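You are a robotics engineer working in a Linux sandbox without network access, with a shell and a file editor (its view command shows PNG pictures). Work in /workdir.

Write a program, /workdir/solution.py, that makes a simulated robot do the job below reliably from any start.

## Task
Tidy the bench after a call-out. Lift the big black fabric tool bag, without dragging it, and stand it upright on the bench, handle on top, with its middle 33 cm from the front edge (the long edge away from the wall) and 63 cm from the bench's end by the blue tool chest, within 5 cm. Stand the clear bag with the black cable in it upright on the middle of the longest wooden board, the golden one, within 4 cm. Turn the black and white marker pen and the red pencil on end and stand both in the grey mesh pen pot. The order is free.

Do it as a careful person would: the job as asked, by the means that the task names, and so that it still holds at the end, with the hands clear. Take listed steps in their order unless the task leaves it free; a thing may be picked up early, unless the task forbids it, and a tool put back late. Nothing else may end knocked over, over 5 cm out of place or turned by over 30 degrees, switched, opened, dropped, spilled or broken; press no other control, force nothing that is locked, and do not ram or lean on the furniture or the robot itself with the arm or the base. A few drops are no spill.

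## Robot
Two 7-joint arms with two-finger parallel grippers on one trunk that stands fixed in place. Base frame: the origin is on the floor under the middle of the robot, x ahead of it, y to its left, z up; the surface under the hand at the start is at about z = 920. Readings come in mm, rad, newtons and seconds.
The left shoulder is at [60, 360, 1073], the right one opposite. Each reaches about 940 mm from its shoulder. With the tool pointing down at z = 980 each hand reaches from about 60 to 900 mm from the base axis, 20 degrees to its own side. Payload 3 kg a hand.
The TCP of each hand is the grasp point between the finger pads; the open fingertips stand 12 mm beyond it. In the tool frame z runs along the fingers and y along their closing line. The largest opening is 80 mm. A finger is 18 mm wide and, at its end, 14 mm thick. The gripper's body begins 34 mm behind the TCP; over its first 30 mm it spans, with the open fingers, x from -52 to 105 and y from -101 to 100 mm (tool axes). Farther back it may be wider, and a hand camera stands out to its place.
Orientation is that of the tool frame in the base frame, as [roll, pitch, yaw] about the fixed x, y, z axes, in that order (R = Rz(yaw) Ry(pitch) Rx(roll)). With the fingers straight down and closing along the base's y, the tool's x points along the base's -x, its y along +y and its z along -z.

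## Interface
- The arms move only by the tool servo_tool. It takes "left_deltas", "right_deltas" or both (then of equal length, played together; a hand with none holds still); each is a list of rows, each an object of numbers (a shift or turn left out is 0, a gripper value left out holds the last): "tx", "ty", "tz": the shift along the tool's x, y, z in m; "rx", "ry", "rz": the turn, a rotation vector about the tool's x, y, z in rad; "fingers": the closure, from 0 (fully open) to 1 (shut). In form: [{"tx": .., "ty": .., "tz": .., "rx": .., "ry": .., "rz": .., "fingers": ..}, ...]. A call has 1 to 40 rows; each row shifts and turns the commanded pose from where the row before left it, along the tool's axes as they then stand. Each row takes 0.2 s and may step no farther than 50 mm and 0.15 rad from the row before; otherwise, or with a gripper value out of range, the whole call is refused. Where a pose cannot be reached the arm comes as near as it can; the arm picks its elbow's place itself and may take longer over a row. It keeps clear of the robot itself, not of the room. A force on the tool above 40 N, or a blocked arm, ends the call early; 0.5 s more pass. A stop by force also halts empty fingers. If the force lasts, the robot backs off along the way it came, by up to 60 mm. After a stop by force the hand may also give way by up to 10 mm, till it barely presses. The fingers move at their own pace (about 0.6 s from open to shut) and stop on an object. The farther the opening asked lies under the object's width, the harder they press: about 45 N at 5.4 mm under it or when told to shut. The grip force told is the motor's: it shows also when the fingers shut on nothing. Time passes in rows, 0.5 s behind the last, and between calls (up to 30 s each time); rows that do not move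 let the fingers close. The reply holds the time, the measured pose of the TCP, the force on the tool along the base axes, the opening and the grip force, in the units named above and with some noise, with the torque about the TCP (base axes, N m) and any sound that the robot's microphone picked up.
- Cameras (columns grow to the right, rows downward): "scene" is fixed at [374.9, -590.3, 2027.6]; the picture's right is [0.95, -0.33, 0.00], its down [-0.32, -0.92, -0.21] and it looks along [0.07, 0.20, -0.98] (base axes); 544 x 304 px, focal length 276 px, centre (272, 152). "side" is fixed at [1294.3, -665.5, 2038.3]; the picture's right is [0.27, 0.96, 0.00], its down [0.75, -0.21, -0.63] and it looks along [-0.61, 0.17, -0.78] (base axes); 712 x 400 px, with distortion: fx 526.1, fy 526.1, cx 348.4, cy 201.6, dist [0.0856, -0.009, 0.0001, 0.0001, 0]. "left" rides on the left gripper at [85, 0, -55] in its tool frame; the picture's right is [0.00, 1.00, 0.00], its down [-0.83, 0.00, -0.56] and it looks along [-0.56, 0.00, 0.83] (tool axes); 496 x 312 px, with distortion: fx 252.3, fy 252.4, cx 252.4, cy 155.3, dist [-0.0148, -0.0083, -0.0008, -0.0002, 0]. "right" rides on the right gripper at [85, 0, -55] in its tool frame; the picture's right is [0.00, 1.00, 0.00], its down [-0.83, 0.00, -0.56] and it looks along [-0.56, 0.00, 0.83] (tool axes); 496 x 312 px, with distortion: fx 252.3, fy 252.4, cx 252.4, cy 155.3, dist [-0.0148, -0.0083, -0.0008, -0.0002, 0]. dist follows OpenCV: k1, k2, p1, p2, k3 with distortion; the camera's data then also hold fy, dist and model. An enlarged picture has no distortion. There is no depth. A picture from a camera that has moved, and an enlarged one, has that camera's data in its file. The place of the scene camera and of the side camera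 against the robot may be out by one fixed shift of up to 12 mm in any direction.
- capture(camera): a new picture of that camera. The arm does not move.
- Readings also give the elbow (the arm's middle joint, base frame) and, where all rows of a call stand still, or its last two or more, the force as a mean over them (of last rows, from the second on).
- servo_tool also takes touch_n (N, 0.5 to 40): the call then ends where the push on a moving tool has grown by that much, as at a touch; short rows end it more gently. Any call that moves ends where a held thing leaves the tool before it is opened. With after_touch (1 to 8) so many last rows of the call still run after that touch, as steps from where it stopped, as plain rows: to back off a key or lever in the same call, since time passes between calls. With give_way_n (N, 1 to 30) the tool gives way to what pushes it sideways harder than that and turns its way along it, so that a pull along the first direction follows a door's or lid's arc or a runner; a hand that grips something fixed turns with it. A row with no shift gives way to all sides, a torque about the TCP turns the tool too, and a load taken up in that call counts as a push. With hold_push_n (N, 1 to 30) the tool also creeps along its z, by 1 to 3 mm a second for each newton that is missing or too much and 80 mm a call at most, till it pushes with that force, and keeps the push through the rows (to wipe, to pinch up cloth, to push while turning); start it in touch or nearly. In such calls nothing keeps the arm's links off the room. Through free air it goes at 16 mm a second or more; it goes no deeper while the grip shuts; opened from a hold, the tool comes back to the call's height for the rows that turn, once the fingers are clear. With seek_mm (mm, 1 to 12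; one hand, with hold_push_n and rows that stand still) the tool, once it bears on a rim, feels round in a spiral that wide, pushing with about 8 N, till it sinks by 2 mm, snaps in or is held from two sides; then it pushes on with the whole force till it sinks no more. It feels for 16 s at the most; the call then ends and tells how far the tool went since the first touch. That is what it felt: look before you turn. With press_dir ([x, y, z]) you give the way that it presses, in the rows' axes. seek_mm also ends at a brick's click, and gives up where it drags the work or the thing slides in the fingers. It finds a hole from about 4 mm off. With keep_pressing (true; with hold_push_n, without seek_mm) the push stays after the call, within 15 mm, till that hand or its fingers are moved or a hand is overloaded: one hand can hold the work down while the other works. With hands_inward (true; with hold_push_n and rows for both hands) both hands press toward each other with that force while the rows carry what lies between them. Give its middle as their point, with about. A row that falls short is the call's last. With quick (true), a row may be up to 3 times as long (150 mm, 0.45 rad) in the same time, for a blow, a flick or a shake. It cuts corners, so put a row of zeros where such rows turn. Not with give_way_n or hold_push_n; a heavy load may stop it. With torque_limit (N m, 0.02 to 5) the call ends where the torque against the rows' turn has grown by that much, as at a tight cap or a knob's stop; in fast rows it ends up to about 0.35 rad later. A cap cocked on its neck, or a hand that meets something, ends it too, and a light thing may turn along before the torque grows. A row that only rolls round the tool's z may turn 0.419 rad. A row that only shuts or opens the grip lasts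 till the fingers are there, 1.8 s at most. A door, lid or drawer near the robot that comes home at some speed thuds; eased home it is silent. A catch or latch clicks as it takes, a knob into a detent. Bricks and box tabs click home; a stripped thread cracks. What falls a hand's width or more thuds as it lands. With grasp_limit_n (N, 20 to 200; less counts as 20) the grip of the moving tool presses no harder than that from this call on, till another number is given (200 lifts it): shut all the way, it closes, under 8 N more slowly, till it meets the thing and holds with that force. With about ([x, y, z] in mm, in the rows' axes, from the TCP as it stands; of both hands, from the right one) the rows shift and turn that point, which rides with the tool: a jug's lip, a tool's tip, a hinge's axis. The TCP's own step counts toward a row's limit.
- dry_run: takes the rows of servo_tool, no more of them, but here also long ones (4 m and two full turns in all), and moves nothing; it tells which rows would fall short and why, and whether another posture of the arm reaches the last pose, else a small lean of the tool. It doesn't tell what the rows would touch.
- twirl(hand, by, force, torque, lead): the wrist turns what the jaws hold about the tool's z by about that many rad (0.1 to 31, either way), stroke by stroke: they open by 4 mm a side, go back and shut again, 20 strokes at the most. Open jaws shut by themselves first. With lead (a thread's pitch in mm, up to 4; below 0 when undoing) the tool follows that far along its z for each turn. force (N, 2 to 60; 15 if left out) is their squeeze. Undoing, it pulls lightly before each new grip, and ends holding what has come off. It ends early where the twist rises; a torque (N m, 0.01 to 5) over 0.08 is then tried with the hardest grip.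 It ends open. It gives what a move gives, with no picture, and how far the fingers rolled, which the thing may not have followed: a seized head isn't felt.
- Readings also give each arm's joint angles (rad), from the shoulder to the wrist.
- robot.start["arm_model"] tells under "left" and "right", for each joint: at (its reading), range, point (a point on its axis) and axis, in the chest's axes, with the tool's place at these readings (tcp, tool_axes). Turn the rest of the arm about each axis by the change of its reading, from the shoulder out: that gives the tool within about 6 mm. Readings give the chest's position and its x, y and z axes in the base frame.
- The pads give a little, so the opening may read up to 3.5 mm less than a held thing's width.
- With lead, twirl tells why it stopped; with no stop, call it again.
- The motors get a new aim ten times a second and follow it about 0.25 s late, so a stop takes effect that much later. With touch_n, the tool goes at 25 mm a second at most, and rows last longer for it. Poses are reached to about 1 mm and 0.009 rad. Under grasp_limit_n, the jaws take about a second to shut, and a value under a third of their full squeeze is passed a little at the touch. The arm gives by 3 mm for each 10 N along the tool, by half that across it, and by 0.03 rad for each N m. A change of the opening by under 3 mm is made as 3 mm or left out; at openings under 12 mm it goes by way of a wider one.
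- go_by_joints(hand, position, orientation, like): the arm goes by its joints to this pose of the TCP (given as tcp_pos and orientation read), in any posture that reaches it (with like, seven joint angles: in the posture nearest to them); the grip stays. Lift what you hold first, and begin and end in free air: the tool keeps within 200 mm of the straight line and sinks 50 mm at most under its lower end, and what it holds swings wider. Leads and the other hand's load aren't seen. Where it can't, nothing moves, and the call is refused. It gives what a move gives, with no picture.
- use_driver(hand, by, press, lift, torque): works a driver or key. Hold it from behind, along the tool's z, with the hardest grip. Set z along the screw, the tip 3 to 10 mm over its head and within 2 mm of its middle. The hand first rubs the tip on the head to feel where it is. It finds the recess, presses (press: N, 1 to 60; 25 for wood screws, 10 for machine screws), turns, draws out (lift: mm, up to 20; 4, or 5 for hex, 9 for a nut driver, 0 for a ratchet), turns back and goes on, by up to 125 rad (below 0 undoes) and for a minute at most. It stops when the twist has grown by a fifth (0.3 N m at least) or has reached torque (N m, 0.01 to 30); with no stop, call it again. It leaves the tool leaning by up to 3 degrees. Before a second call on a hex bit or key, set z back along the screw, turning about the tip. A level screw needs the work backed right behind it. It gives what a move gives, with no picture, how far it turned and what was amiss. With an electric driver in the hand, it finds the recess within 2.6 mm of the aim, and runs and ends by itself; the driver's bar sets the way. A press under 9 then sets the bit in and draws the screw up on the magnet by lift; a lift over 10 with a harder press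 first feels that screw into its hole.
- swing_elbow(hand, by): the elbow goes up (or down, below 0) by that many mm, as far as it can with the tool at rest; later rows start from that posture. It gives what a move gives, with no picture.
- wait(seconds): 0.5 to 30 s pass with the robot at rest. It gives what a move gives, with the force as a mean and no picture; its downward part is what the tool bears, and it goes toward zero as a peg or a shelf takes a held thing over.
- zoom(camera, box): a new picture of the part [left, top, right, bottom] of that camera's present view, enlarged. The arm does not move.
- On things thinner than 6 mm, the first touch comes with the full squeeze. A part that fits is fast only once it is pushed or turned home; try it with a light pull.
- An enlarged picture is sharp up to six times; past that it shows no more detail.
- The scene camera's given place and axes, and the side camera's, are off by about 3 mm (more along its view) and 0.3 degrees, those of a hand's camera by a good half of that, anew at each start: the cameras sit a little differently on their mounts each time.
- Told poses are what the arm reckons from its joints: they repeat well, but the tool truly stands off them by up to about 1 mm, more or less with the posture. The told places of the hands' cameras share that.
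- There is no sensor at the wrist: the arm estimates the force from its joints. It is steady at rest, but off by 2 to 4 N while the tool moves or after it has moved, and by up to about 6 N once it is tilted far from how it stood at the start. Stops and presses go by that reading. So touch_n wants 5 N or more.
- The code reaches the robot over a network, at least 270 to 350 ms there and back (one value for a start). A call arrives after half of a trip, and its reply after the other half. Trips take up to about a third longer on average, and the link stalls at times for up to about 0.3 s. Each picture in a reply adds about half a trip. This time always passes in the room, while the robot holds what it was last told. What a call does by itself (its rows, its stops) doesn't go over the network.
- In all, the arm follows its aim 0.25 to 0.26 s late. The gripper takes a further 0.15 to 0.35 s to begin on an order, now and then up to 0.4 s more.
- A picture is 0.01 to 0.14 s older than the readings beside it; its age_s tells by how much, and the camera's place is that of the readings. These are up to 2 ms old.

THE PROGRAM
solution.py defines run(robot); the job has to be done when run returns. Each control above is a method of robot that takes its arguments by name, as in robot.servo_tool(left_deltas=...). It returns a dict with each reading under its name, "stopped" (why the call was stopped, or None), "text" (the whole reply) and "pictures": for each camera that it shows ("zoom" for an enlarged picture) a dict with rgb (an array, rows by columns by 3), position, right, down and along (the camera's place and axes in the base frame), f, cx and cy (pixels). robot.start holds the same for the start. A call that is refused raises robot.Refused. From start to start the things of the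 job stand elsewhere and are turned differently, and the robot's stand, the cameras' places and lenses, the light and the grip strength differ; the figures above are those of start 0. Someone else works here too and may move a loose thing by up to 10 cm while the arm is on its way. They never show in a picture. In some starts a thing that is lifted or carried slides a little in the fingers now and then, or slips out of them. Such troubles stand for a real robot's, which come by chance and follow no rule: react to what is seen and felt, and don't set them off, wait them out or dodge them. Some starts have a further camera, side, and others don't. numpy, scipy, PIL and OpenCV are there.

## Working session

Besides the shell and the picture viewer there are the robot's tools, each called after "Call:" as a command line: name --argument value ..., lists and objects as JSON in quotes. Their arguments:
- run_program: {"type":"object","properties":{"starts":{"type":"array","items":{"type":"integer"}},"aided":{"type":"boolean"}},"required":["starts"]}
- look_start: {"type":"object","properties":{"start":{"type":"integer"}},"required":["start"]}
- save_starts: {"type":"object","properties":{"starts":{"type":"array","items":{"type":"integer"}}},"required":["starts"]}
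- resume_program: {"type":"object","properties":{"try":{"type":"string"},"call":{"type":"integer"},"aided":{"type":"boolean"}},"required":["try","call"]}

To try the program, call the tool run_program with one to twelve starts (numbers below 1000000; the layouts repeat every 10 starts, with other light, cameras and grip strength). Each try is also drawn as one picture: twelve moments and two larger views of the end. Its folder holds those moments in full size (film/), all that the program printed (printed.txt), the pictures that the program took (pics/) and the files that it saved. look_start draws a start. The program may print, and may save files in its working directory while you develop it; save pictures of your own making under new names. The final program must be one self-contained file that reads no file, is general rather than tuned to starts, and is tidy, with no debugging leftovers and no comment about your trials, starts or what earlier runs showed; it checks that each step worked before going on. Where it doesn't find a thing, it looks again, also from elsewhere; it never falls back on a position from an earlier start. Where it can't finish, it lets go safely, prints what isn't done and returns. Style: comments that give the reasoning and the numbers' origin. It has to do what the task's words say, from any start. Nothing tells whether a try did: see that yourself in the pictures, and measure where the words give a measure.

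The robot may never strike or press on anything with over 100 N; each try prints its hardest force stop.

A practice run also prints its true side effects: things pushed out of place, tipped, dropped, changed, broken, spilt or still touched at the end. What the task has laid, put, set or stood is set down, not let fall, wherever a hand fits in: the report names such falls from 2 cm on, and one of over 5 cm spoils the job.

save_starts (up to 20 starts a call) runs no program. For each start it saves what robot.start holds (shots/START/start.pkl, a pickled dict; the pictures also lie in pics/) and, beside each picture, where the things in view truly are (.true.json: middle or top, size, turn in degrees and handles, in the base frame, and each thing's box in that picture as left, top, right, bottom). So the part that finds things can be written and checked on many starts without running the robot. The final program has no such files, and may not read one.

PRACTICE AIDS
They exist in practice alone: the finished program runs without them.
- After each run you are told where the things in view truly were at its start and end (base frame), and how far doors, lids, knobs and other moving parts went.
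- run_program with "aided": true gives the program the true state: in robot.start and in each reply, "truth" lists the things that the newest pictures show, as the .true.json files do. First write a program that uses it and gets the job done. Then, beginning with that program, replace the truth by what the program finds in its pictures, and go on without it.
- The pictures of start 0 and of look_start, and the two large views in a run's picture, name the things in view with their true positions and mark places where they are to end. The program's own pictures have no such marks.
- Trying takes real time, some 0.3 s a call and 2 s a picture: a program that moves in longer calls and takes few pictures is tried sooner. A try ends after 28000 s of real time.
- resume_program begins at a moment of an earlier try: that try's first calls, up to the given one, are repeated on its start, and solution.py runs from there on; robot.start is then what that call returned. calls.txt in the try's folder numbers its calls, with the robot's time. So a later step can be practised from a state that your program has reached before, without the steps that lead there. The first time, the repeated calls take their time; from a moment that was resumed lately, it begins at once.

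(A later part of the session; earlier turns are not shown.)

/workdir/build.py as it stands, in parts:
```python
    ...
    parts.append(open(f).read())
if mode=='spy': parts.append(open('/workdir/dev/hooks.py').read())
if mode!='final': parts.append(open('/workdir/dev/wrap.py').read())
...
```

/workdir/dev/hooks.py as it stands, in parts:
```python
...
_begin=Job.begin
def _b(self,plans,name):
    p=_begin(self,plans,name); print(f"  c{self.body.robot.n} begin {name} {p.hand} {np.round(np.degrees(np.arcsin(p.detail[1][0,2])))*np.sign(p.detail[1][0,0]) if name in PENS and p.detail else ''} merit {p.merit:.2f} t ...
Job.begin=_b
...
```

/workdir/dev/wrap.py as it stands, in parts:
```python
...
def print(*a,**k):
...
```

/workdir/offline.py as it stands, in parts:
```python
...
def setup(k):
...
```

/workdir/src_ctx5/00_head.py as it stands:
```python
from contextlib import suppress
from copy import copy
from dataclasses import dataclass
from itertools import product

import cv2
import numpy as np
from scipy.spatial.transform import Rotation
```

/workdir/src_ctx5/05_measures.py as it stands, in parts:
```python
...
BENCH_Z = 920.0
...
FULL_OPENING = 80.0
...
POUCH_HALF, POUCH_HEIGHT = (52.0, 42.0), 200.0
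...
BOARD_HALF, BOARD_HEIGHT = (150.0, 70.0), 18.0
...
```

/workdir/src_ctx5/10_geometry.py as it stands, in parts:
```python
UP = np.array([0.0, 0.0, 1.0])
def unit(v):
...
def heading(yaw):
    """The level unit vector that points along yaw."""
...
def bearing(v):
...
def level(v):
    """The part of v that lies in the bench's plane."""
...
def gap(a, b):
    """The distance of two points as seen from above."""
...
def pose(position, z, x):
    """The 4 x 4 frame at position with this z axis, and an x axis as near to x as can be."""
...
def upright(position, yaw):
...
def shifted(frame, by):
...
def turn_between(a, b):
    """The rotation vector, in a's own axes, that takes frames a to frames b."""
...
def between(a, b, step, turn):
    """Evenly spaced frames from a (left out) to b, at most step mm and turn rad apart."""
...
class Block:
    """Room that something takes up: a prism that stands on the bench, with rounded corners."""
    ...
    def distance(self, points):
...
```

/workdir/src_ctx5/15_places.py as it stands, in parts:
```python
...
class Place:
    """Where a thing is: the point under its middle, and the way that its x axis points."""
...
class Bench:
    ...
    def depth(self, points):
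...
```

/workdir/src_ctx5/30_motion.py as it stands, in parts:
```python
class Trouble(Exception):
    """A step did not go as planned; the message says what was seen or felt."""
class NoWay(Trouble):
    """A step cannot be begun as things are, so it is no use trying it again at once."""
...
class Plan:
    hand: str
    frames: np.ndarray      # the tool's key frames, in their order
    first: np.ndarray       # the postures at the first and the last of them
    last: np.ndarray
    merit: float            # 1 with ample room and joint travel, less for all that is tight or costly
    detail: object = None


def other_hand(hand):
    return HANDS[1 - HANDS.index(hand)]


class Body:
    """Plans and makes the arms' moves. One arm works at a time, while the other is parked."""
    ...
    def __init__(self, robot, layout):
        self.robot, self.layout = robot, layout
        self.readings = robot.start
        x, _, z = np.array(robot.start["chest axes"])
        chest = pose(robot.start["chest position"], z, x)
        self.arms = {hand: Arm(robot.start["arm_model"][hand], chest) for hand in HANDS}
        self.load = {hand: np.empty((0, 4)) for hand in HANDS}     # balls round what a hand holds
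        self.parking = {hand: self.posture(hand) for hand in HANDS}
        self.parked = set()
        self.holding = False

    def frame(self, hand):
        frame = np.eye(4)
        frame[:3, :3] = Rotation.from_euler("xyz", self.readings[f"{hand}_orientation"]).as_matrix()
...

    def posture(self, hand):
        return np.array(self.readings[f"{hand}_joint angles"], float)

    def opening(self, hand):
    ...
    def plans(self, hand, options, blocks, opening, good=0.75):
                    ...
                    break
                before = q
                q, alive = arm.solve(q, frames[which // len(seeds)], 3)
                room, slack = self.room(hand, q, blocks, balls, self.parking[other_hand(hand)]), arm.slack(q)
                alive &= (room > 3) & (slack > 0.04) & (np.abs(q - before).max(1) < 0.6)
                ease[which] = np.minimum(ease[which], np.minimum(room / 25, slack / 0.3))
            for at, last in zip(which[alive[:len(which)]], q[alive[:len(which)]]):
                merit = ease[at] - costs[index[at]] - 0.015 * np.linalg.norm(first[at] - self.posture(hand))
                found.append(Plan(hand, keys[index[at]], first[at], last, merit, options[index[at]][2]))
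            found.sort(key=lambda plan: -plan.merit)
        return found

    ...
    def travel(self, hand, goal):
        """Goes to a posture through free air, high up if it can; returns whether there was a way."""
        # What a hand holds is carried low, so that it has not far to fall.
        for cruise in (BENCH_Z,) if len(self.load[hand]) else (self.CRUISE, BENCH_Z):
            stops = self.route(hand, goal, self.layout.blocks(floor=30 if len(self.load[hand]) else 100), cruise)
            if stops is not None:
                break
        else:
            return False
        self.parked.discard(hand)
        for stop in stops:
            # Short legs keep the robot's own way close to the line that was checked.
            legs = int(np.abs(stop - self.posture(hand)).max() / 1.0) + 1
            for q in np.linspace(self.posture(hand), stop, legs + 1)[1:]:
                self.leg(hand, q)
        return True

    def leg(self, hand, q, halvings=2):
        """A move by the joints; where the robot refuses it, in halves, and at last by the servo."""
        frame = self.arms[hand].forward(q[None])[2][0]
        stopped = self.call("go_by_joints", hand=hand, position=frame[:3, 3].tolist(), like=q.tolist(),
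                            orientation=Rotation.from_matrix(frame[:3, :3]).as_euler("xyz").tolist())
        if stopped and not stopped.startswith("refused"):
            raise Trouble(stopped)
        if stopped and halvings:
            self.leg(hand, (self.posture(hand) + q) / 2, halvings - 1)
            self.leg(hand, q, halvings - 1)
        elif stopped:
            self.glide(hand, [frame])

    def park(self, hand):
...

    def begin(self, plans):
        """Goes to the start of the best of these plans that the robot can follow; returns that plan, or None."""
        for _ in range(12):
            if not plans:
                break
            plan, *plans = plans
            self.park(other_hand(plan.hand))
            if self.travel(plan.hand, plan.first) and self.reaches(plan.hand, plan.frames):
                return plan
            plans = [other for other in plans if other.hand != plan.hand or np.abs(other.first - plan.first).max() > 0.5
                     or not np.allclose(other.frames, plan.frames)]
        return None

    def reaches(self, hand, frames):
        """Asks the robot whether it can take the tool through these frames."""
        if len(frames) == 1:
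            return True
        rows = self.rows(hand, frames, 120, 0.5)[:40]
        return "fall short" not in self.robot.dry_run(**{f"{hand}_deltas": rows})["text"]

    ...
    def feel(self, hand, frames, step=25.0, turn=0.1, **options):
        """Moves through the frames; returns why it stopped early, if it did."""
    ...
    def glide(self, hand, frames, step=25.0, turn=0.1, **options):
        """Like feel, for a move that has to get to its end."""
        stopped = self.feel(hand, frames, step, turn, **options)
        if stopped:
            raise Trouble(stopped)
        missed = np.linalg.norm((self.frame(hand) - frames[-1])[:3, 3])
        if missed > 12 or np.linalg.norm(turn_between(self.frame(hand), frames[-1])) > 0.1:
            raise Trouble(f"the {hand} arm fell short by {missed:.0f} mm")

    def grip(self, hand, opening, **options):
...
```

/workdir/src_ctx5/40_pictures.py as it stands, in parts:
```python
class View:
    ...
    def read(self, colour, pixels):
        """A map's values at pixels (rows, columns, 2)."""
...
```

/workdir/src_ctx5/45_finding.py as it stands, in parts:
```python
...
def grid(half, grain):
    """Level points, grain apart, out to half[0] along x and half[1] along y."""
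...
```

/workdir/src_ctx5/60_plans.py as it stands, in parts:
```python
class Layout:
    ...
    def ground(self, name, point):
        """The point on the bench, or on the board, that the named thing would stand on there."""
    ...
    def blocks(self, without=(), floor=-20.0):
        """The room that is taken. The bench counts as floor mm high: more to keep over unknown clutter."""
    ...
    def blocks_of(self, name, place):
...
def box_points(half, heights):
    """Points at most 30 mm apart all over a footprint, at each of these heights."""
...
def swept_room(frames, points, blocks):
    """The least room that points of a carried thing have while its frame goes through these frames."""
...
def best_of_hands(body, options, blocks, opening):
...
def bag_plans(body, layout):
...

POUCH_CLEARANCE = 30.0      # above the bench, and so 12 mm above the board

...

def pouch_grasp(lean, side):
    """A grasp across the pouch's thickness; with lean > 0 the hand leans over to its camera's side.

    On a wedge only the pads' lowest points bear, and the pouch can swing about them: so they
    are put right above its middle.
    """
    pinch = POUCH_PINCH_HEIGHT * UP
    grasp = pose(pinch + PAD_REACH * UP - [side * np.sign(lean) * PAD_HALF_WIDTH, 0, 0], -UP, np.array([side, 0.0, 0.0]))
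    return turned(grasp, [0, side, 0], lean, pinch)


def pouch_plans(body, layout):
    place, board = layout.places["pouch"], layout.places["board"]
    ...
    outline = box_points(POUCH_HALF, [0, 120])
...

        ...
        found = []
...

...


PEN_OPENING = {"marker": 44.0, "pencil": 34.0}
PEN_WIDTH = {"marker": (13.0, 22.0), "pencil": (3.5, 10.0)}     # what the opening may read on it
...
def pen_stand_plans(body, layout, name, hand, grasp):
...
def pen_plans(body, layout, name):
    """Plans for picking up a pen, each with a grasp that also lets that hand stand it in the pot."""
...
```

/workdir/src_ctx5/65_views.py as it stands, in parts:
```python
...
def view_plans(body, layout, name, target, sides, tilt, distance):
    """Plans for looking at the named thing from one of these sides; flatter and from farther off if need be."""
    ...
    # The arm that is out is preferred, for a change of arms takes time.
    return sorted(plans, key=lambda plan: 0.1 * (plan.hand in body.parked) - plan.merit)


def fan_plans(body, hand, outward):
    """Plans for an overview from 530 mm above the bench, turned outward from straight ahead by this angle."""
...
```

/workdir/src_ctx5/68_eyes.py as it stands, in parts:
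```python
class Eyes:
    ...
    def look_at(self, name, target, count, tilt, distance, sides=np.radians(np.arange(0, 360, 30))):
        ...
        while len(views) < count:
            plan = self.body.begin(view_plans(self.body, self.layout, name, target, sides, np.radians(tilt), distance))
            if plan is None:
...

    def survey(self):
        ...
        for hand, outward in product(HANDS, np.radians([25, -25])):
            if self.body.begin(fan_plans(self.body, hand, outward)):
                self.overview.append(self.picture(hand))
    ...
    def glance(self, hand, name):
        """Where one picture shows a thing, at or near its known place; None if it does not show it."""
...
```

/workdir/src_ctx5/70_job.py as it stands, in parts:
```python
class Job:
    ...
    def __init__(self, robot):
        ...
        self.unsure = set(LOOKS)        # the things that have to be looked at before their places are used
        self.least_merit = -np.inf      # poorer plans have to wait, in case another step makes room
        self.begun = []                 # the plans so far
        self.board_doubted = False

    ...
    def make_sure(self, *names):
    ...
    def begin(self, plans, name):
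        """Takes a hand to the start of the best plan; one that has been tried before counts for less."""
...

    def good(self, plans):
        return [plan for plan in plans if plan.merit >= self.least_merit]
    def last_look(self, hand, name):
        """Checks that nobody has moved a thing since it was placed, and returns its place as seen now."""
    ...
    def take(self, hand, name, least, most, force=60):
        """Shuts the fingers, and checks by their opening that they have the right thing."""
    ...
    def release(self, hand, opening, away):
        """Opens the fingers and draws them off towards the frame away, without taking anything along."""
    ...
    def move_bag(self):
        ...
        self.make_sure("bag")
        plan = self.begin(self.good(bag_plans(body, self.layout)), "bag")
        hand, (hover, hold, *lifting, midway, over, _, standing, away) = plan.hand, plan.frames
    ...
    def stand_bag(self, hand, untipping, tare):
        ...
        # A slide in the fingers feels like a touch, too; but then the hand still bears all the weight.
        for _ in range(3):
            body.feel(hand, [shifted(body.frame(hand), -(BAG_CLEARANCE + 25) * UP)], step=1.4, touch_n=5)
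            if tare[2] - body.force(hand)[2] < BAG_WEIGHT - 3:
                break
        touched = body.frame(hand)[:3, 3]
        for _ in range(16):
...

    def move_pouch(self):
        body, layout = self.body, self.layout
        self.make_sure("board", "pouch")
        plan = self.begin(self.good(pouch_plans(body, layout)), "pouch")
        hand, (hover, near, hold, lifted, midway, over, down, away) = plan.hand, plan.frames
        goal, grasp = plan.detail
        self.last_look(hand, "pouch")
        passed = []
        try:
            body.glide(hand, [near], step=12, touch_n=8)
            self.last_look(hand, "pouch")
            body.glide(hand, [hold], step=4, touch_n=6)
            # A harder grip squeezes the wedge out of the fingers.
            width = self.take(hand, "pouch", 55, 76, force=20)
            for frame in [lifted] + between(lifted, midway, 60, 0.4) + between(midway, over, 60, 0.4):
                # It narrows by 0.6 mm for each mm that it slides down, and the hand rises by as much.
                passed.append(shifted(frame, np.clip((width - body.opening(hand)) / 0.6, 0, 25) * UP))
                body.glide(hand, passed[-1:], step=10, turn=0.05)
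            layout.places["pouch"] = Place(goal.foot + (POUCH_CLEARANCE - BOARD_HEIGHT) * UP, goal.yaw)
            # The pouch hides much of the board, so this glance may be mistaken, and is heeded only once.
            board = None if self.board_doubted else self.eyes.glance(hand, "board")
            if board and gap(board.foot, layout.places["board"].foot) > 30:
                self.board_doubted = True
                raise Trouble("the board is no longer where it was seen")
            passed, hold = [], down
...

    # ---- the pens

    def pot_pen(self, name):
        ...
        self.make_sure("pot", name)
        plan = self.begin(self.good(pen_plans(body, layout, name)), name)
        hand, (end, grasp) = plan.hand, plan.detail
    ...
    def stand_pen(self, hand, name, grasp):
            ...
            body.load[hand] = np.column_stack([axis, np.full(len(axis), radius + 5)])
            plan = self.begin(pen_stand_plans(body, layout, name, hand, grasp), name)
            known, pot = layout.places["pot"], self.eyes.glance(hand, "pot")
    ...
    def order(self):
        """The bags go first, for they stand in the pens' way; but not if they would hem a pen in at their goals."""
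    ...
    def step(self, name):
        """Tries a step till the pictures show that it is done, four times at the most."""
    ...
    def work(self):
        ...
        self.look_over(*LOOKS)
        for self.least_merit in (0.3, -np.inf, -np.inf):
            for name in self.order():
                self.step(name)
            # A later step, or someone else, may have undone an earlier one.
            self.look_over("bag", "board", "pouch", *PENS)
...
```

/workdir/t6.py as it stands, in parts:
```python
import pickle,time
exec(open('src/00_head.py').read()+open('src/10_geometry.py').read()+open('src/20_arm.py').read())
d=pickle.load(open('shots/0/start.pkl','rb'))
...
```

```bash
cd /workdir; python - <<'E'
import re
p='src/60_plans.py'; s=open(p).read()
a=s.index('POUCH_CLEARANCE = 30.0'); b=s.index('def pouch_grasp')
s=s[:a]+'''POUCH_CLEARANCE = 10.0      # it is tall and narrow: it stays upright after a fall of 14 mm, but not of 24 mm
POUCH_BERTH = 70.0          # what is this near to its middle counts as under it
CLUTTER_FROM_FRONT = 468.0  # from here inward small things lie about, as low as the boards


def pouch_footing(layout, feet):
    """For points on the pouch's way: the height that it has to clear, and whether it could be stood there."""
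    bench = layout.bench
    low = [block for block in layout.blocks(without=["pouch"], floor=0) if block.top <= BENCH_Z + BOARD_HEIGHT]
    low.append(Block(bench.point(CLUTTER_FROM_FRONT + 500, 0), bearing(bench.inward), (500, 3000), BENCH_Z + BOARD_HEIGHT))
    height = np.max([np.where(block.distance(level(feet)) < POUCH_BERTH, block.top, 0) for block in low], 0)
    on_board = layout.blocks_of("board", layout.places["board"])[0].distance(level(feet)) < -POUCH_HALF[0]
    return height, on_board | (height == BENCH_Z)


def pouch_legs(layout, frames, grasp):
    """The tool's way through these frames with the pouch as low as can be, in legs that end where it could be stood."""
    way = frames[:1] + [frame for a, b in zip(frames, frames[1:]) for frame in between(a, b, 8, 0.05)]
    feet = (np.array(way) @ np.linalg.inv(grasp))[:, :3, 3]
    legs = [[]]
    for frame, foot, height, firm in zip(way, feet, *pouch_footing(layout, feet)):
        legs[-1].append(shifted(frame, (height + POUCH_CLEARANCE - foot[2]) * UP))
        if firm and len(legs[-1]) >= 3:
            legs.append([])
    return [np.array(leg) for leg in legs if leg]


def pouch_path(place, goal, grasp, via):
    """The key frames of the tool and of the pouch, from its place to the goal, given the grasp in its frame."""
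    share = gap(place.foot, via) / (gap(place.foot, via) + gap(via, goal.foot) + 1e-6)
    midway = upright(via, place.yaw + np.clip(share, 0.3, 0.7) * (goal.yaw - place.yaw))
    pouch = [place.frame] + [shifted(frame, (goal.foot[2] + POUCH_CLEARANCE - frame[2, 3]) * UP)
                             for frame in (place.frame, midway, goal.frame)] + [goal.frame]
    tool = [frame @ grasp for frame in pouch]
    # The last look is taken from above, along the pouch's width.
    out = heading(place.yaw) * np.sign(grasp[0, 0])
    hover = pose(place.foot + (POUCH_HEIGHT + 85) * UP + 45 * out, -UP - 0.2 * out, out)
    near = shifted(tool[0], -35 / abs(grasp[2, 2]) * tool[0][:3, 2])
    away = shifted(tool[-1], -90 * tool[-1][:3, 2])
    return [hover, near] + tool + [away], pouch


'''+s[b:]
a=s.index('def pouch_plans'); b=s.index('PEN_OPENING =')
s=s[:a]+'''def pouch_vias(layout):
    """Costs and turning points of ways to the board, cheapest first: short, and with firm footing for most of it."""
    start, end = layout.places["pouch"].foot, layout.places["board"].foot
    vias = (start + end) / 2 + grid((200, 200), 40).reshape(-1, 3)
    costs = np.zeros(len(vias))
    for point in (start, end):
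        firm = pouch_footing(layout, np.linspace(point, vias, 25))[1]
        costs += np.linalg.norm(level(vias - point), axis=1) * (1 + 2 * (1 - firm.mean(0))) / 1500
    return [(costs[at] - costs.min(), vias[at]) for at in np.argsort(costs) if layout.bench.depth(vias[at]) > 70]


def pouch_plans(body, layout):
    place, board = layout.places["pouch"], layout.places["board"]
    tall = [block for block in layout.blocks(without=["pouch"]) if block.top > BENCH_Z + BOARD_HEIGHT]
    outline = box_points(POUCH_HALF, [0, 120])
    needed = min(swept_room([place.frame], outline, tall) - 3, 20)
    middle, vias, carries = board.foot + BOARD_HEIGHT * UP, pouch_vias(layout), []
    for turn in np.radians(np.arange(-160, 161, 20)):
        clear = ((cost + abs(turn) / 30, turn, via) for cost, via in vias
                 if swept_room(pouch_path(place, Place(middle, place.yaw + turn), pouch_grasp(0.0, 1), via)[1],
                               outline, tall) > needed)
        carries += islice(clear, 1)

    def options(hand):
        found = []
        # For more reach the hand may lean, and stop a little short of the board's middle.
        homeward = unit(level(body.arms[hand].shoulder - board.foot))
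        for (cost, turn, via), short, lean, side in product(carries, (0, 15), (0, 15, 25, 35, 42, -15, -25), (1, -1)):
            goal, grasp = Place(middle + short * homeward, place.yaw + turn), pouch_grasp(np.radians(lean), side)
            found.append((cost + short / 100 + (lean / 70) ** 2 + 0.05 * (lean < 0),
                          pouch_path(place, goal, grasp, via)[0], grasp))
        return found

    return best_of_hands(body, options, layout.blocks(without=["pouch"], floor=120), FULL_OPENING)


'''+s[b:]
open(p,'w').write(s)
p='src/00_head.py'; s=open(p).read(); s=s.replace('import product','import islice, product'); open(p,'w').write(s)

p='src/70_job.py'; s=open(p).read()
a=s.index('    def move_pouch'); b=s.index('    # ---- the pens')
s=s[:a]+'''    def move_pouch(self):
        body, layout = self.body, self.layout
        self.make_sure("board", "pouch")
        plan = self.begin("pouch", lambda: self.good(pouch_plans(body, layout)))
        hand, grasp, (_, near, hold, lifted, midway, over, _, _) = plan.hand, plan.detail, plan.frames
        self.last_look(hand, "pouch")
        retreat = []        # the way to where it is set down
        try:
            body.glide(hand, [near], step=12, touch_n=8)
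            self.last_look(hand, "pouch")
            body.glide(hand, [hold], step=4, touch_n=6)
            # A harder grip squeezes the wedge out of the fingers.
            width = self.take(hand, "pouch", 55, 76, force=20)
            for leg in pouch_legs(layout, [lifted, midway, over], grasp):
                # It narrows by 0.6 mm for each mm that it slides down, and the hand rises by as much.
                slide = max(width - body.opening(hand), 0) / 0.6
                if slide > POUCH_CLEARANCE - 2:
                    raise Trouble("the pouch is sliding out of the fingers")
                retreat = [body.frame(hand)]
                body.glide(hand, shifted(leg, slide * UP), step=10, turn=0.06)
                retreat = []
            self.check_board(hand, grasp)
        ...
'''+s[b:]
E
sed -n '/def glance/,$p' src/68_eyes.py | head -5; grep -n "glance board" runs/017*/full.txt | cut -c6-90
```

```text
    def glance(self, hand, name):
        """Where one picture shows a thing, at or near its known place; None if it does not show it."""
        look, last = LOOKS[name], self.layout.places[name]
        held = [centre + side * radius * way for *centre, radius in self.body.load[hand]
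                for side, way in product((1, -1), np.eye(3))]
017_start14/full.txt:17:  c108 glance board [none]
017_start21/full.txt:26:  c129 glance board [-1,-1,-0° s0.45]
017_start22/full.txt:18:  c108 glance board [1,-3,-1° s0.38]
017_start25/full.txt:17:  c115 glance board [-1,-2,2° s0.35]
017_start28/full.txt:17:  c113 glance board [none]
017_start3/full.txt:18:  c106 glance board [4,1,-1° s0.36]
017_start30/full.txt:17:  c100 glance board [2,-3,-1° s0.47]
017_start33/full.txt:77:  c369 glance board [0,8,1° s0.37]
017_start4/full.txt:17:  c106 glance board [none]
017_start6/full.txt:17:  c114 glance board [none]
017_start7/full.txt:17:  c110 glance board [2,-3,0° s0.57]
```

```bash
cd /workdir; python - <<'E'
def sub(p,pairs):
    s=open(p).read()
    for a,b in pairs:
        assert s.count(a)==1,(p,a,s.count(a))
        s=s.replace(a,b)
    open(p,'w').write(s)
def cut(p,a,b,new):
    s=open(p).read(); i=s.index(a); j=s.index(b,i); open(p,'w').write(s[:i]+new+s[j:])

cut('src/70_job.py','    def move_pouch','    # ---- the pens','''    def move_pouch(self):
        body, layout = self.body, self.layout
        self.make_sure("board", "pouch")
        plan = self.begin("pouch", lambda: self.good(pouch_plans(body, layout)))
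        hand, grasp, (_, near, hold, lifted, midway, over, _, _) = plan.hand, plan.detail, plan.frames

        def place_below():
            held = body.frame(hand) @ np.linalg.inv(grasp)
            return Place(layout.ground("pouch", held[:3, 3]), bearing(held[:3, 0]))

        self.last_look(hand, "pouch")
        retreat = []        # after trouble, the way back to where it can be stood
        try:
            body.glide(hand, [near], step=12, touch_n=8)
            self.last_look(hand, "pouch")
            body.glide(hand, [hold], step=4, touch_n=6)
            # A harder grip squeezes the wedge out of the fingers.
            width = self.take(hand, "pouch", 55, 76, force=20)
            for leg in pouch_legs(layout, [lifted, midway, over], grasp):
                # It narrows by 0.6 mm for each mm that it slides down, and the hand rises by as much.
                slide = max(width - body.opening(hand), 0) / 0.6
                if slide > POUCH_CLEARANCE - 2:
                    raise Trouble("the pouch is sliding out of the fingers")
                retreat = [body.frame(hand)]
                body.glide(hand, shifted(leg, slide * UP), step=10, turn=0.06)
                retreat = []
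            layout.places["pouch"] = place_below()
            # The pouch hides much of the board, so this glance may be mistaken, and is heeded only once.
            board = None if self.board_doubted else self.eyes.glance(hand, "board")
            if board and gap(board.foot, layout.places["board"].foot) > 30:
                self.board_doubted, retreat = True, [midway, lifted]
                raise Trouble("the board is no longer where it was seen")
        finally:
            with suppress(Trouble):
                if body.holding:
                    body.feel(hand, retreat, step=10, turn=0.06)
                    body.feel(hand, [shifted(place_below().frame @ grasp, -6 * UP)], step=1.5, touch_n=5)
            layout.places["pouch"], frame = place_below(), body.frame(hand)
            self.release(hand, FULL_OPENING, shifted(frame, -90 * frame[:3, 2]))

''')
cut('src/70_job.py','    def begin(self','    def good(','''    def begin(self, name, planner):
        """Takes a hand to the start of the planner's best plan."""
        plan = self.body.begin(planner)
        if plan is None:
            raise NoWay(f"no way to handle the {name} was found")
        self.body.tried.append(plan)
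        self.body.glide(plan.hand, plan.frames[:1])
        return plan

''')
sub('src/70_job.py',[
('        self.begun = []                 # the plans so far\n',''),
('self.begin(self.good(bag_plans(body, self.layout)), "bag")','self.begin("bag", lambda: self.good(bag_plans(body, self.layout)))'),
('self.begin(self.good(pen_plans(body, layout, name)), name)','self.begin(name, lambda: self.good(pen_plans(body, layout, name)))'),
('self.begin(pen_stand_plans(body, layout, name, hand, grasp), name)','self.begin(name, lambda: pen_stand_plans(body, layout, name, hand, grasp))'),
('''        for self.least_merit in (0.3, -np.inf, -np.inf):
            for name in self.order():
                self.step(name)
''','''        for _ in range(3):
            for name in self.order():
                self.step(name)
            self.least_merit = -np.inf
'''),
('self.least_merit = -np.inf      # poorer plans have to wait, in case another step makes room','self.least_merit = 0.3          # poorer plans wait for the second round, in case another step makes room'),
])
sub('src/68_eyes.py',[
('self.body.begin(view_plans(','self.body.begin(lambda: view_plans('),
('self.body.begin(fan_plans(','self.body.begin(lambda: fan_plans('),
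])
sub('src/30_motion.py',[
('''    detail: object = None
''','''    detail: object = None

    def likeness(self, other):
        """1 if both plans take the same hand to the same place, 2 if in the same posture, too; else 0."""
        same = (self.hand == other.hand and self.frames.shape == other.frames.shape
                and np.allclose(self.frames[:2, :3], other.frames[:2, :3], atol=[0.15, 0.15, 0.15, 15], rtol=0))
        return same * (2 if np.abs(self.first - other.first).max() < 0.5 else 1)
'''),
('''        self.holding = False

    def frame''','''        self.holding = False
        self.tried = []     # plans that were begun or refused; their likes count for less from then on

    def frame'''),
('''                found.append(Plan(hand, keys[index[at]], first[at], last, merit, options[index[at]][2]))
''','''                found.append(Plan(hand, keys[index[at]], first[at], last, merit, options[index[at]][2]))
                found[-1].merit -= 0.25 * sum(map(found[-1].likeness, self.tried))
'''),
('''"""Goes to a posture through free air, high up if it can; returns whether there was a way."""''','''"""Goes to a posture through free air, high up if it can; returns whether it got there."""'''),
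('''            for q in np.linspace(self.posture(hand), stop, legs + 1)[1:]:
                self.leg(hand, q)
        return True
''','''            if not all(self.leg(hand, q) for q in np.linspace(self.posture(hand), stop, legs + 1)[1:]):
                return False
        return True
'''),
('''        if stopped and halvings:
            self.leg(hand, (self.posture(hand) + q) / 2, halvings - 1)
            self.leg(hand, q, halvings - 1)
        elif stopped:
            self.glide(hand, [frame])
''','''        if stopped and halvings:
            return self.leg(hand, (self.posture(hand) + q) / 2, halvings - 1) and self.leg(hand, q, halvings - 1)
        return not stopped or (not self.feel(hand, [frame]) and self.is_at(hand, frame))
'''),
('''        missed = np.linalg.norm((self.frame(hand) - frames[-1])[:3, 3])
        if missed > 12 or np.linalg.norm(turn_between(self.frame(hand), frames[-1])) > 0.1:
            raise Trouble(f"the {hand} arm fell short by {missed:.0f} mm")
''','''        if not self.is_at(hand, frames[-1]):
            raise Trouble(f"the {hand} arm has fallen short")
'''),
('''    def posture(self, hand):''','''    def is_at(self, hand, frame):
        here = self.frame(hand)
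        return np.linalg.norm((here - frame)[:3, 3]) < 12 and np.linalg.norm(turn_between(here, frame)) < 0.1

    def posture(self, hand):'''),
])
cut('src/30_motion.py','    def begin(self','    def reaches','''    def begin(self, planner):
        """Goes to the start of the planner's best plan that the robot can follow; returns that plan, or None."""
        for _ in range(10):
            plan = max(planner(), key=lambda plan: plan.merit, default=None)
            if plan is None:
                break
            self.park(other_hand(plan.hand))
            if self.travel(plan.hand, plan.first) and self.reaches(plan.hand, plan.frames):
                return plan
            self.tried.append(plan)
        return None

''')
sub('src/65_views.py',[('''    return sorted(plans, key=lambda plan: 0.1 * (plan.hand in body.parked) - plan.merit)
''','''    return [replace(plan, merit=plan.merit - 0.1 * (plan.hand in body.parked)) for plan in plans]
''')])
sub('src/00_head.py',[('import dataclass','import dataclass, replace')])
sub('dev/hooks.py',[('def _b(self,plans,name):\n    p=_begin(self,plans,name)','def _b(self,name,planner):\n    p=_begin(self,name,planner)')])
E
cat > t31.py <<'E'
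from offline import *
for k in range(10):
    b,L=setup(k); L.places['bag']=Place(L.bench.point(314,646),bearing(L.bench.inward))
    t=time.time(); P=pouch_plans(b,L); t=time.time()-t
    p=P[0]; B=L.bench; legs=pouch_legs(L,list(p.frames[3:6]),p.detail)
    f=lambda F:(lambda c:f"({B.depth(c):.0f},{(c-B.corner)@B.along:.0f},{c[2]-920:.0f})")((F@np.linalg.inv(p.detail))[:3,3])
    print(k,p.hand,round(p.merit,2),'lean',round(np.degrees(np.arcsin(p.detail[0,2]))),'keys',*[f(F) for F in p.frames[3:6]],'legs',[len(l) for l in legs],'long',[(f(l[0]),f(l[-1])) for l in legs if len(l)>3],f'{t:.1f}s')
E
python t31.py
```

```text
0 right 0.98 lean 0 keys (349,1058,28) (372,999,28) (555,940,28) legs [3, 3, 3, 3, 20, 2] long [('(401,990,28)', '(540,945,28)')] 1.4s
1 left 0.93 lean -15 keys (386,1039,28) (390,990,28) (555,940,28) legs [3, 3, 3, 19, 2] long [('(405,985,28)', '(540,944,28)')] 3.8s
2 left 0.88 lean 15 keys (220,1025,28) (303,1011,28) (555,940,28) legs [3, 3, 3, 3, 3, 3, 3, 3, 20, 2] long [('(399,983,28)', '(540,944,28)')] 1.3s
3 left 0.85 lean -25 keys (365,1016,28) (540,978,28) (555,940,28) legs [3, 21, 3, 3] long [('(388,1011,10)', '(540,978,28)')] 1.5s
4 left 0.85 lean 25 keys (214,1220,28) (382,1058,28) (471,1055,28) legs [3, 3, 3, 21, 3, 3, 3, 3, 1] long [('(265,1171,10)', '(377,1063,28)')] 3.9s
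5 right 0.85 lean 25 keys (346,1168,28) (370,1014,28) (555,940,28) legs [3, 3, 3, 3, 3, 3, 3, 3, 20, 2] long [('(400,1002,28)', '(540,946,28)')] 3.0s
6 left 0.81 lean 25 keys (362,1119,28) (400,1014,28) (599,910,28) legs [3, 3, 3, 3, 30, 2] long [('(395,1029,10)', '(585,917,28)')] 5.9s
7 right 0.98 lean 0 keys (385,1144,28) (390,1002,28) (555,940,28) legs [3, 3, 3, 3, 3, 3, 22, 2] long [('(390,1002,10)', '(541,945,28)')] 1.3s
8 right 0.45 lean -42 keys (260,1224,28) (368,1002,28) (541,946,28) legs [3, 3, 3, 3, 3, 3, 3, 3, 3, 3, 3, 3, 19] long [('(405,990,28)', '(541,946,28)')] 5.2s
9 right 0.82 lean -25 keys (372,1192,28) (378,991,28) (543,950,28) legs [3, 3, 3, 3, 3, 3, 3, 3, 3, 20, 2] long [('(385,989,10)', '(528,954,28)')] 3.4s
```

```bash
cd /workdir; sed -i 's/distance(level(feet)) < -POUCH_HALF\[0\]/distance(level(feet)) < -30/' src/60_plans.py; python build.py spy
```

```text
1801 lines
```

Call:
run_program --starts '[9,33,21,14,7,8,6,5,2,0]' --aided true

```text
start 9: the program ran to its end; ended at 571 s after 260 calls; force stops 0; side effects: none; picture: runs/019_start9/film.png
truly, at the start (base frame, mm): packed tool bag middle [508.0, 127.0, 1042.0], turned 87.0 degrees; bench wing top top [720.0, 280.0, 920.0], turned -90.0 degrees; bagged cable middle [607.0, -282.0, 1020.0], turned 119.0 degrees; oak sign board middle [778.0, -40.0, 929.0], turned -101.0 degrees; marker pen middle [275.0, -254.0, 929.0], turned 134.0 degrees; pen pot middle [414.0, -148.0, 969.0], turned 116.0 degrees; pencil middle [276.0, -6.0, 924.0], turned -58.0 degrees; spare collet middle [710.0, -280.0, 929.0], turned -90.0 degrees; maple plaque middle [790.0, 280.0, 929.0], turned -90.0 degrees
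truly, at the end (base frame, mm): packed tool bag middle [549.0, 261.0, 1042.0], turned 90.0 degrees; bench wing top top [720.0, 280.0, 920.0], turned -90.0 degrees; bagged cable middle [780.0, -39.0, 1038.0], turned 159.0 degrees; oak sign board middle [778.0, -40.0, 929.0], turned -101.0 degrees; marker pen middle [429.0, -155.0, 990.0], turned 148.0 degrees; pen pot middle [414.0, -148.0, 969.0], turned 116.0 degrees; pencil middle [404.0, -135.0, 995.0], turned -76.0 degrees
truly, parts that move: letter c key slides from 0 (shut) to 2 (open) mm: -0 at the start, -0 to -0 on the way, -0 at the end; spray bottle trigger turns from 0 (shut) to 20 (open) degrees: -0 at the start, -0 to -0 on the way, -0 at the end
All is done.
END bag off 25 tilt 0 | pouch off 2 tilt 0 [938.0, 1138.0] | marker off 17 tilt 69 z [923.0, 1056.0] | pencil off 16 tilt 55 z [923.0, 1068.0] | calls 257 pics 62 t 570.5 real 580

start 33: the program ran to its end; ended at 705 s after 333 calls; force stops 0; side effects: none; picture: runs/019_start33/film.png
truly, at the start (base frame, mm): packed tool bag middle [633.0, 507.0, 1042.0], turned 179.0 degrees; bench wing top top [820.0, 680.0, 920.0], turned -90.0 degrees; bagged cable middle [700.0, 294.0, 1020.0], turned 179.0 degrees; oak sign board middle [890.0, 370.0, 929.0], turned -90.0 degrees; marker pen middle [379.0, 126.0, 929.0], turned -143.0 degrees; pen pot middle [503.0, 193.0, 969.0], turned -90.0 degrees; pencil middle [365.0, 440.0, 924.0], turned 67.0 degrees
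truly, at the end (base frame, mm): packed tool bag middle [647.0, 662.0, 1042.0], turned 180.0 degrees; bench wing top top [820.0, 680.0, 920.0], turned -90.0 degrees; bagged cable middle [889.0, 370.0, 1038.0], turned 179.0 degrees; oak sign board middle [890.0, 370.0, 929.0], turned -90.0 degrees; marker pen middle [501.0, 177.0, 990.0], turned -92.0 degrees; pen pot middle [503.0, 193.0, 969.0], turned -90.0 degrees; pencil middle [515.0, 177.0, 996.0], turned 86.0 degrees
truly, parts that move: spray bottle trigger turns from 0 (shut) to 20 (open) degrees: -0 at the start, -0 to -0 on the way, -0 at the end
Trouble: the marker is no longer where it was seen
Trouble: it has slipped out of the fingers
Trouble: it has slipped out of the fingers
Trouble: it has slipped out of the fingers
All is done.
END bag off 25 tilt 0 | pouch off 1 tilt 0 [938.0, 1138.0] | marker off 16 tilt 69 z [923.0, 1057.0] | pencil off 20 tilt 119 z [922.0, 1071.0] | calls 333 pics 81 t 705.3 real 634

start 21: the program ran to its end; ended at 538 s after 253 calls; force stops 0; side effects: none; picture: runs/019_start21/film.png
truly, at the start (base frame, mm): packed tool bag middle [496.0, 348.0, 1042.0], turned -93.0 degrees; bench wing top top [720.0, 480.0, 920.0], turned -90.0 degrees; bagged cable middle [621.0, 71.0, 1020.0], turned -178.0 degrees; oak sign board middle [790.0, 170.0, 929.0], turned -90.0 degrees; marker pen middle [405.0, -65.0, 929.0], turned -10.0 degrees; pen pot middle [443.0, 98.0, 969.0], turned -4.0 degrees; pencil middle [301.0, 418.0, 924.0], turned 72.0 degrees; spare collet middle [710.0, -80.0, 929.0], turned -90.0 degrees; straight router bit middle [790.0, -75.0, 955.0], turned -90.0 degrees; v groove router bit middle [820.0, -75.0, 953.0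], turned -90.0 degrees; cutter block middle [820.0, -75.0, 934.0], turned 0.0 degrees; ball nose router bit middle [850.0, -75.0, 952.0], turned -90.0 degrees
truly, at the end (base frame, mm): packed tool bag middle [546.0, 462.0, 1042.0], turned -90.0 degrees; bench wing top top [720.0, 480.0, 920.0], turned -90.0 degrees; bagged cable middle [791.0, 170.0, 1038.0], turned -178.0 degrees; oak sign board middle [790.0, 170.0, 929.0], turned -90.0 degrees; marker pen middle [457.0, 105.0, 989.0], turned 19.0 degrees; pen pot middle [443.0, 98.0, 969.0], turned -4.0 degrees; pencil middle [462.0, 93.0, 997.0], turned -157.0 degrees
truly, parts that move: spray bottle trigger turns from 0 (shut) to 20 (open) degrees: -0 at the start, -0 to -0 on the way, -0 at the end
Trouble: it has slipped out of the fingers
All is done.
END bag off 26 tilt 0 | pouch off 1 tilt 0 [938.0, 1138.0] | marker off 16 tilt 68 z [923.0, 1056.0] | pencil off 20 tilt 65 z [922.0, 1071.0] | calls 253 pics 66 t 537.6 real 542

start 14: the program ran to its end; ended at 697 s after 328 calls; force stops 0; side effects: none; picture: runs/019_start14/film.png
truly, at the start (base frame, mm): packed tool bag middle [626.0, 311.0, 1042.0], turned -86.0 degrees; bench wing top top [820.0, 480.0, 920.0], turned -90.0 degrees; bagged cable middle [549.0, -110.0, 1020.0], turned -3.0 degrees; oak sign board middle [806.0, 55.0, 929.0], turned -6.0 degrees; marker pen middle [386.0, -67.0, 929.0], turned -78.0 degrees; pen pot middle [456.0, 67.0, 969.0], turned -107.0 degrees; pencil middle [390.0, 238.0, 924.0], turned -124.0 degrees
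truly, at the end (base frame, mm): packed tool bag middle [645.0, 463.0, 1042.0], turned -90.0 degrees; bench wing top top [820.0, 480.0, 920.0], turned -90.0 degrees; bagged cable middle [804.0, 55.0, 1038.0], turned -3.0 degrees; oak sign board middle [806.0, 55.0, 929.0], turned -6.0 degrees; marker pen middle [465.0, 52.0, 991.0], turned -77.0 degrees; pen pot middle [456.0, 67.0, 969.0], turned -107.0 degrees; pencil middle [452.0, 49.0, 996.0], turned 109.0 degrees
truly, parts that move: spray bottle trigger turns from 0 (shut) to 20 (open) degrees: -0 at the start, -0 to -0 on the way, -0 at the end
Trouble: the board is no longer where it was seen
Trouble: it has slipped out of the fingers
Trouble: it has slipped out of the fingers
All is done.
END bag off 26 tilt 0 | pouch off 2 tilt 0 [938.0, 1138.0] | marker off 17 tilt 89 z [923.0, 1059.0] | pencil off 18 tilt 80 z [922.0, 1070.0] | calls 328 pics 81 t 697.1 real 657

start 7: the program ran to its end; ended at 551 s after 264 calls; force stops 0; side effects: none; picture: runs/019_start7/film.png
truly, at the start (base frame, mm): packed tool bag middle [513.0, -290.0, 1042.0], turned -86.0 degrees; bench wing top top [670.0, -70.0, 920.0], turned -90.0 degrees; bagged cable middle [570.0, -584.0, 1020.0], turned -161.0 degrees; oak sign board middle [740.0, -380.0, 929.0], turned -90.0 degrees; marker pen middle [234.0, -655.0, 929.0], turned 7.0 degrees; pen pot middle [224.0, -559.0, 969.0], turned 155.0 degrees; pencil middle [308.0, -414.0, 924.0], turned -121.0 degrees; sponge middle [525.0, 165.0, 936.0]; bench brush middle [635.0, 190.0, 959.0], turned -88.0 degrees
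truly, at the end (base frame, mm): packed tool bag middle [491.0, -85.0, 1042.0], turned -90.0 degrees; bench wing top top [670.0, -70.0, 920.0], turned -90.0 degrees; bagged cable middle [742.0, -380.0, 1038.0], turned -161.0 degrees; oak sign board middle [740.0, -380.0, 929.0], turned -90.0 degrees; marker pen middle [220.0, -545.0, 990.0], turned 111.0 degrees; pen pot middle [224.0, -559.0, 969.0], turned 155.0 degrees; pencil middle [230.0, -542.0, 996.0], turned -76.0 degrees
truly, parts that move: spray bottle trigger turns from 0 (shut) to 20 (open) degrees: -0 at the start, -0 to -0 on the way, -0 at the end
Trouble: no way to handle the pencil was found
All is done.
END bag off 28 tilt 0 | pouch off 2 tilt 0 [938.0, 1138.0] | marker off 15 tilt 71 z [922.0, 1057.0] | pencil off 18 tilt 80 z [922.0, 1069.0] | calls 264 pics 73 t 551.1 real 589

start 8: the program ran to its end; ended at 594 s after 268 calls; force stops 0; side effects: none; picture: runs/019_start8/film.png
truly, at the start (base frame, mm): packed tool bag middle [647.0, 162.0, 1042.0], turned -94.0 degrees; bench wing top top [820.0, 280.0, 920.0], turned -90.0 degrees; bagged cable middle [595.0, -314.0, 1020.0], turned -129.0 degrees; oak sign board middle [890.0, -30.0, 929.0], turned -90.0 degrees; marker pen middle [406.0, -163.0, 929.0], turned 166.0 degrees; pen pot middle [583.0, -57.0, 969.0], turned 43.0 degrees; pencil middle [390.0, 307.0, 924.0], turned -129.0 degrees
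truly, at the end (base frame, mm): packed tool bag middle [653.0, 265.0, 1042.0], turned -91.0 degrees; bench wing top top [820.0, 280.0, 920.0], turned -90.0 degrees; bagged cable middle [888.0, -33.0, 1038.0], turned -149.0 degrees; oak sign board middle [890.0, -30.0, 929.0], turned -90.0 degrees; marker pen middle [587.0, -72.0, 990.0], turned -61.0 degrees; pen pot middle [583.0, -57.0, 969.0], turned 43.0 degrees; pencil middle [579.0, -40.0, 997.0], turned 130.0 degrees
truly, parts that move: spray bottle trigger turns from 0 (shut) to 20 (open) degrees: -0 at the start, -0 to -0 on the way, -0 at the end
All is done.
END bag off 19 tilt 0 | pouch off 4 tilt 0 [938.0, 1138.0] | marker off 16 tilt 68 z [923.0, 1056.0] | pencil off 17 tilt 57 z [923.0, 1071.0] | calls 268 pics 62 t 593.9 real 583

start 6: the program ran to its end; ended at 537 s after 242 calls; force stops 0; side effects: none; picture: runs/019_start6/film.png
truly, at the start (base frame, mm): packed tool bag middle [502.0, 156.0, 1042.0], turned -94.0 degrees; bench wing top top [720.0, 380.0, 920.0], turned -90.0 degrees; bagged cable middle [597.0, -109.0, 1020.0], turned -104.0 degrees; oak sign board middle [834.0, 100.0, 929.0], turned -84.0 degrees; marker pen middle [283.0, -219.0, 929.0], turned -22.0 degrees; pen pot middle [358.0, -103.0, 969.0], turned 146.0 degrees; pencil middle [307.0, 189.0, 924.0], turned 70.0 degrees; spare collet middle [710.0, -180.0, 929.0], turned -90.0 degrees
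truly, at the end (base frame, mm): packed tool bag middle [546.0, 369.0, 1042.0], turned -90.0 degrees; bench wing top top [720.0, 380.0, 920.0], turned -90.0 degrees; bagged cable middle [835.0, 101.0, 1038.0], turned -44.0 degrees; oak sign board middle [834.0, 100.0, 929.0], turned -84.0 degrees; marker pen middle [372.0, -114.0, 990.0], turned -35.0 degrees; pen pot middle [358.0, -103.0, 969.0], turned 146.0 degrees; pencil middle [375.0, -99.0, 995.0], turned 162.0 degrees
truly, parts that move: spray bottle trigger turns from 0 (shut) to 20 (open) degrees: -0 at the start, -0 to -0 on the way, -0 at the end
All is done.
END bag off 22 tilt 0 | pouch off 1 tilt 0 [938.0, 1138.0] | marker off 18 tilt 70 z [923.0, 1057.0] | pencil off 17 tilt 57 z [922.0, 1068.0] | calls 242 pics 61 t 537.1 real 558

start 5: the program ran to its end; ended at 738 s after 327 calls; force stops 0; side effects: none; picture: runs/019_start5/film.png
truly, at the start (base frame, mm): packed tool bag middle [541.0, 50.0, 1042.0], turned -90.0 degrees; bench wing top top [770.0, 230.0, 920.0], turned -90.0 degrees; bagged cable middle [631.0, -308.0, 1020.0], turned 2.0 degrees; oak sign board middle [840.0, -80.0, 929.0], turned -90.0 degrees; marker pen middle [358.0, -84.0, 929.0], turned 67.0 degrees; pen pot middle [526.0, -169.0, 969.0], turned 142.0 degrees; pencil middle [371.0, 242.0, 924.0], turned 179.0 degrees; bench brush middle [735.0, 490.0, 959.0], turned -88.0 degrees; sponge middle [625.0, 465.0, 936.0]
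truly, at the end (base frame, mm): packed tool bag middle [599.0, 212.0, 1042.0], turned -90.0 degrees; bench wing top top [770.0, 230.0, 920.0], turned -90.0 degrees; bagged cable middle [840.0, -79.0, 1038.0], turned 2.0 degrees; oak sign board middle [840.0, -80.0, 929.0], turned -90.0 degrees; marker pen middle [533.0, -183.0, 989.0], turned 104.0 degrees; pen pot middle [526.0, -169.0, 969.0], turned 142.0 degrees; pencil middle [535.0, -155.0, 996.0], turned 38.0 degrees
truly, parts that move: letter c key slides from 0 (shut) to 2 (open) mm: -0 at the start, -0 to -0 on the way, -0 at the end; spray bottle trigger turns from 0 (shut) to 20 (open) degrees: -0 at the start, -0 to -0 on the way, -0 at the end; letter f key slides from 0 (shut) to 2 (open) mm: -0 at the start, -0 to -0 on the way, -0 at the end; escape key slides from 0 (shut) to 2 (open) mm: -0 at the start, -0 to -0 on the way, -0 at the end
All is done.
END bag off 24 tilt 0 | pouch off 1 tilt 0 [938.0, 1138.0] | marker off 16 tilt 69 z [923.0, 1056.0] | pencil off 17 tilt 68 z [923.0, 1070.0] | calls 327 pics 90 t 737.3 real 704

start 2: the program ran to its end; ended at 506 s after 240 calls; force stops 1, the hardest at 40 N; side effects: none; picture: runs/019_start2/film.png
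truly, at the start (base frame, mm): packed tool bag middle [489.0, 489.0, 1042.0], turned -45.0 degrees; bench wing top top [523.0, 778.0, 920.0], turned -45.0 degrees; bagged cable middle [615.0, 311.0, 1020.0], turned -82.0 degrees; oak sign board middle [792.0, 608.0, 929.0], turned -45.0 degrees; marker pen middle [526.0, 173.0, 929.0], turned -61.0 degrees; pen pot middle [694.0, 157.0, 969.0], turned 106.0 degrees; pencil middle [395.0, 294.0, 924.0], turned -82.0 degrees
truly, at the end (base frame, mm): packed tool bag middle [409.0, 646.0, 1042.0], turned -45.0 degrees; bench wing top top [523.0, 778.0, 920.0], turned -45.0 degrees; bagged cable middle [791.0, 610.0, 1038.0], turned -2.0 degrees; oak sign board middle [792.0, 608.0, 929.0], turned -45.0 degrees; marker pen middle [705.0, 171.0, 990.0], turned -139.0 degrees; pen pot middle [695.0, 157.0, 969.0], turned 106.0 degrees; pencil middle [713.0, 159.0, 997.0], turned 34.0 degrees
truly, parts that move: spray bottle trigger turns from 0 (shut) to 20 (open) degrees: -0 at the start, -0 to -0 on the way, -0 at the end
All is done.
END bag off 23 tilt 0 | pouch off 2 tilt 0 [938.0, 1138.0] | marker off 17 tilt 69 z [923.0, 1056.0] | pencil off 18 tilt 56 z [923.0, 1070.0] | calls 240 pics 61 t 505.5 real 520

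start 0: the program ran to its end; ended at 476 s after 222 calls; force stops 0; side effects: none; picture: runs/019_start0/film.png
truly, at the start (base frame, mm): packed tool bag middle [466.0, -315.0, 1042.0], turned -93.0 degrees; bench wing top top [670.0, -170.0, 920.0], turned -90.0 degrees; bagged cable middle [534.0, -598.0, 1020.0], turned -64.0 degrees; oak sign board middle [740.0, -480.0, 929.0], turned -90.0 degrees; marker pen middle [249.0, -724.0, 929.0], turned 84.0 degrees; pen pot middle [493.0, -765.0, 969.0], turned -49.0 degrees; pencil middle [267.0, -497.0, 924.0], turned -64.0 degrees; sponge middle [525.0, 65.0, 936.0]; bench brush middle [635.0, 90.0, 959.0], turned -88.0 degrees; rubber stamp middle [500.0, 175.0, 959.0], turned -78.0 degrees
truly, at the end (base frame, mm): packed tool bag middle [498.0, -184.0, 1042.0], turned -90.0 degrees; bench wing top top [670.0, -170.0, 920.0], turned -90.0 degrees; bagged cable middle [743.0, -479.0, 1038.0], turned -64.0 degrees; oak sign board middle [740.0, -480.0, 929.0], turned -90.0 degrees; marker pen middle [502.0, -777.0, 989.0], turned 126.0 degrees; pen pot middle [493.0, -765.0, 969.0], turned -50.0 degrees; pencil middle [511.0, -772.0, 997.0], turned -56.0 degrees
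truly, parts that move: letter c key slides from 0 (shut) to 2 (open) mm: -0 at the start, -0 to -0 on the way, -0 at the end
All is done.
END bag off 22 tilt 0 | pouch off 3 tilt 0 [938.0, 1138.0] | marker off 15 tilt 68 z [923.0, 1056.0] | pencil off 19 tilt 58 z [923.0, 1072.0] | calls 222 pics 61 t 476.2 real 533
```

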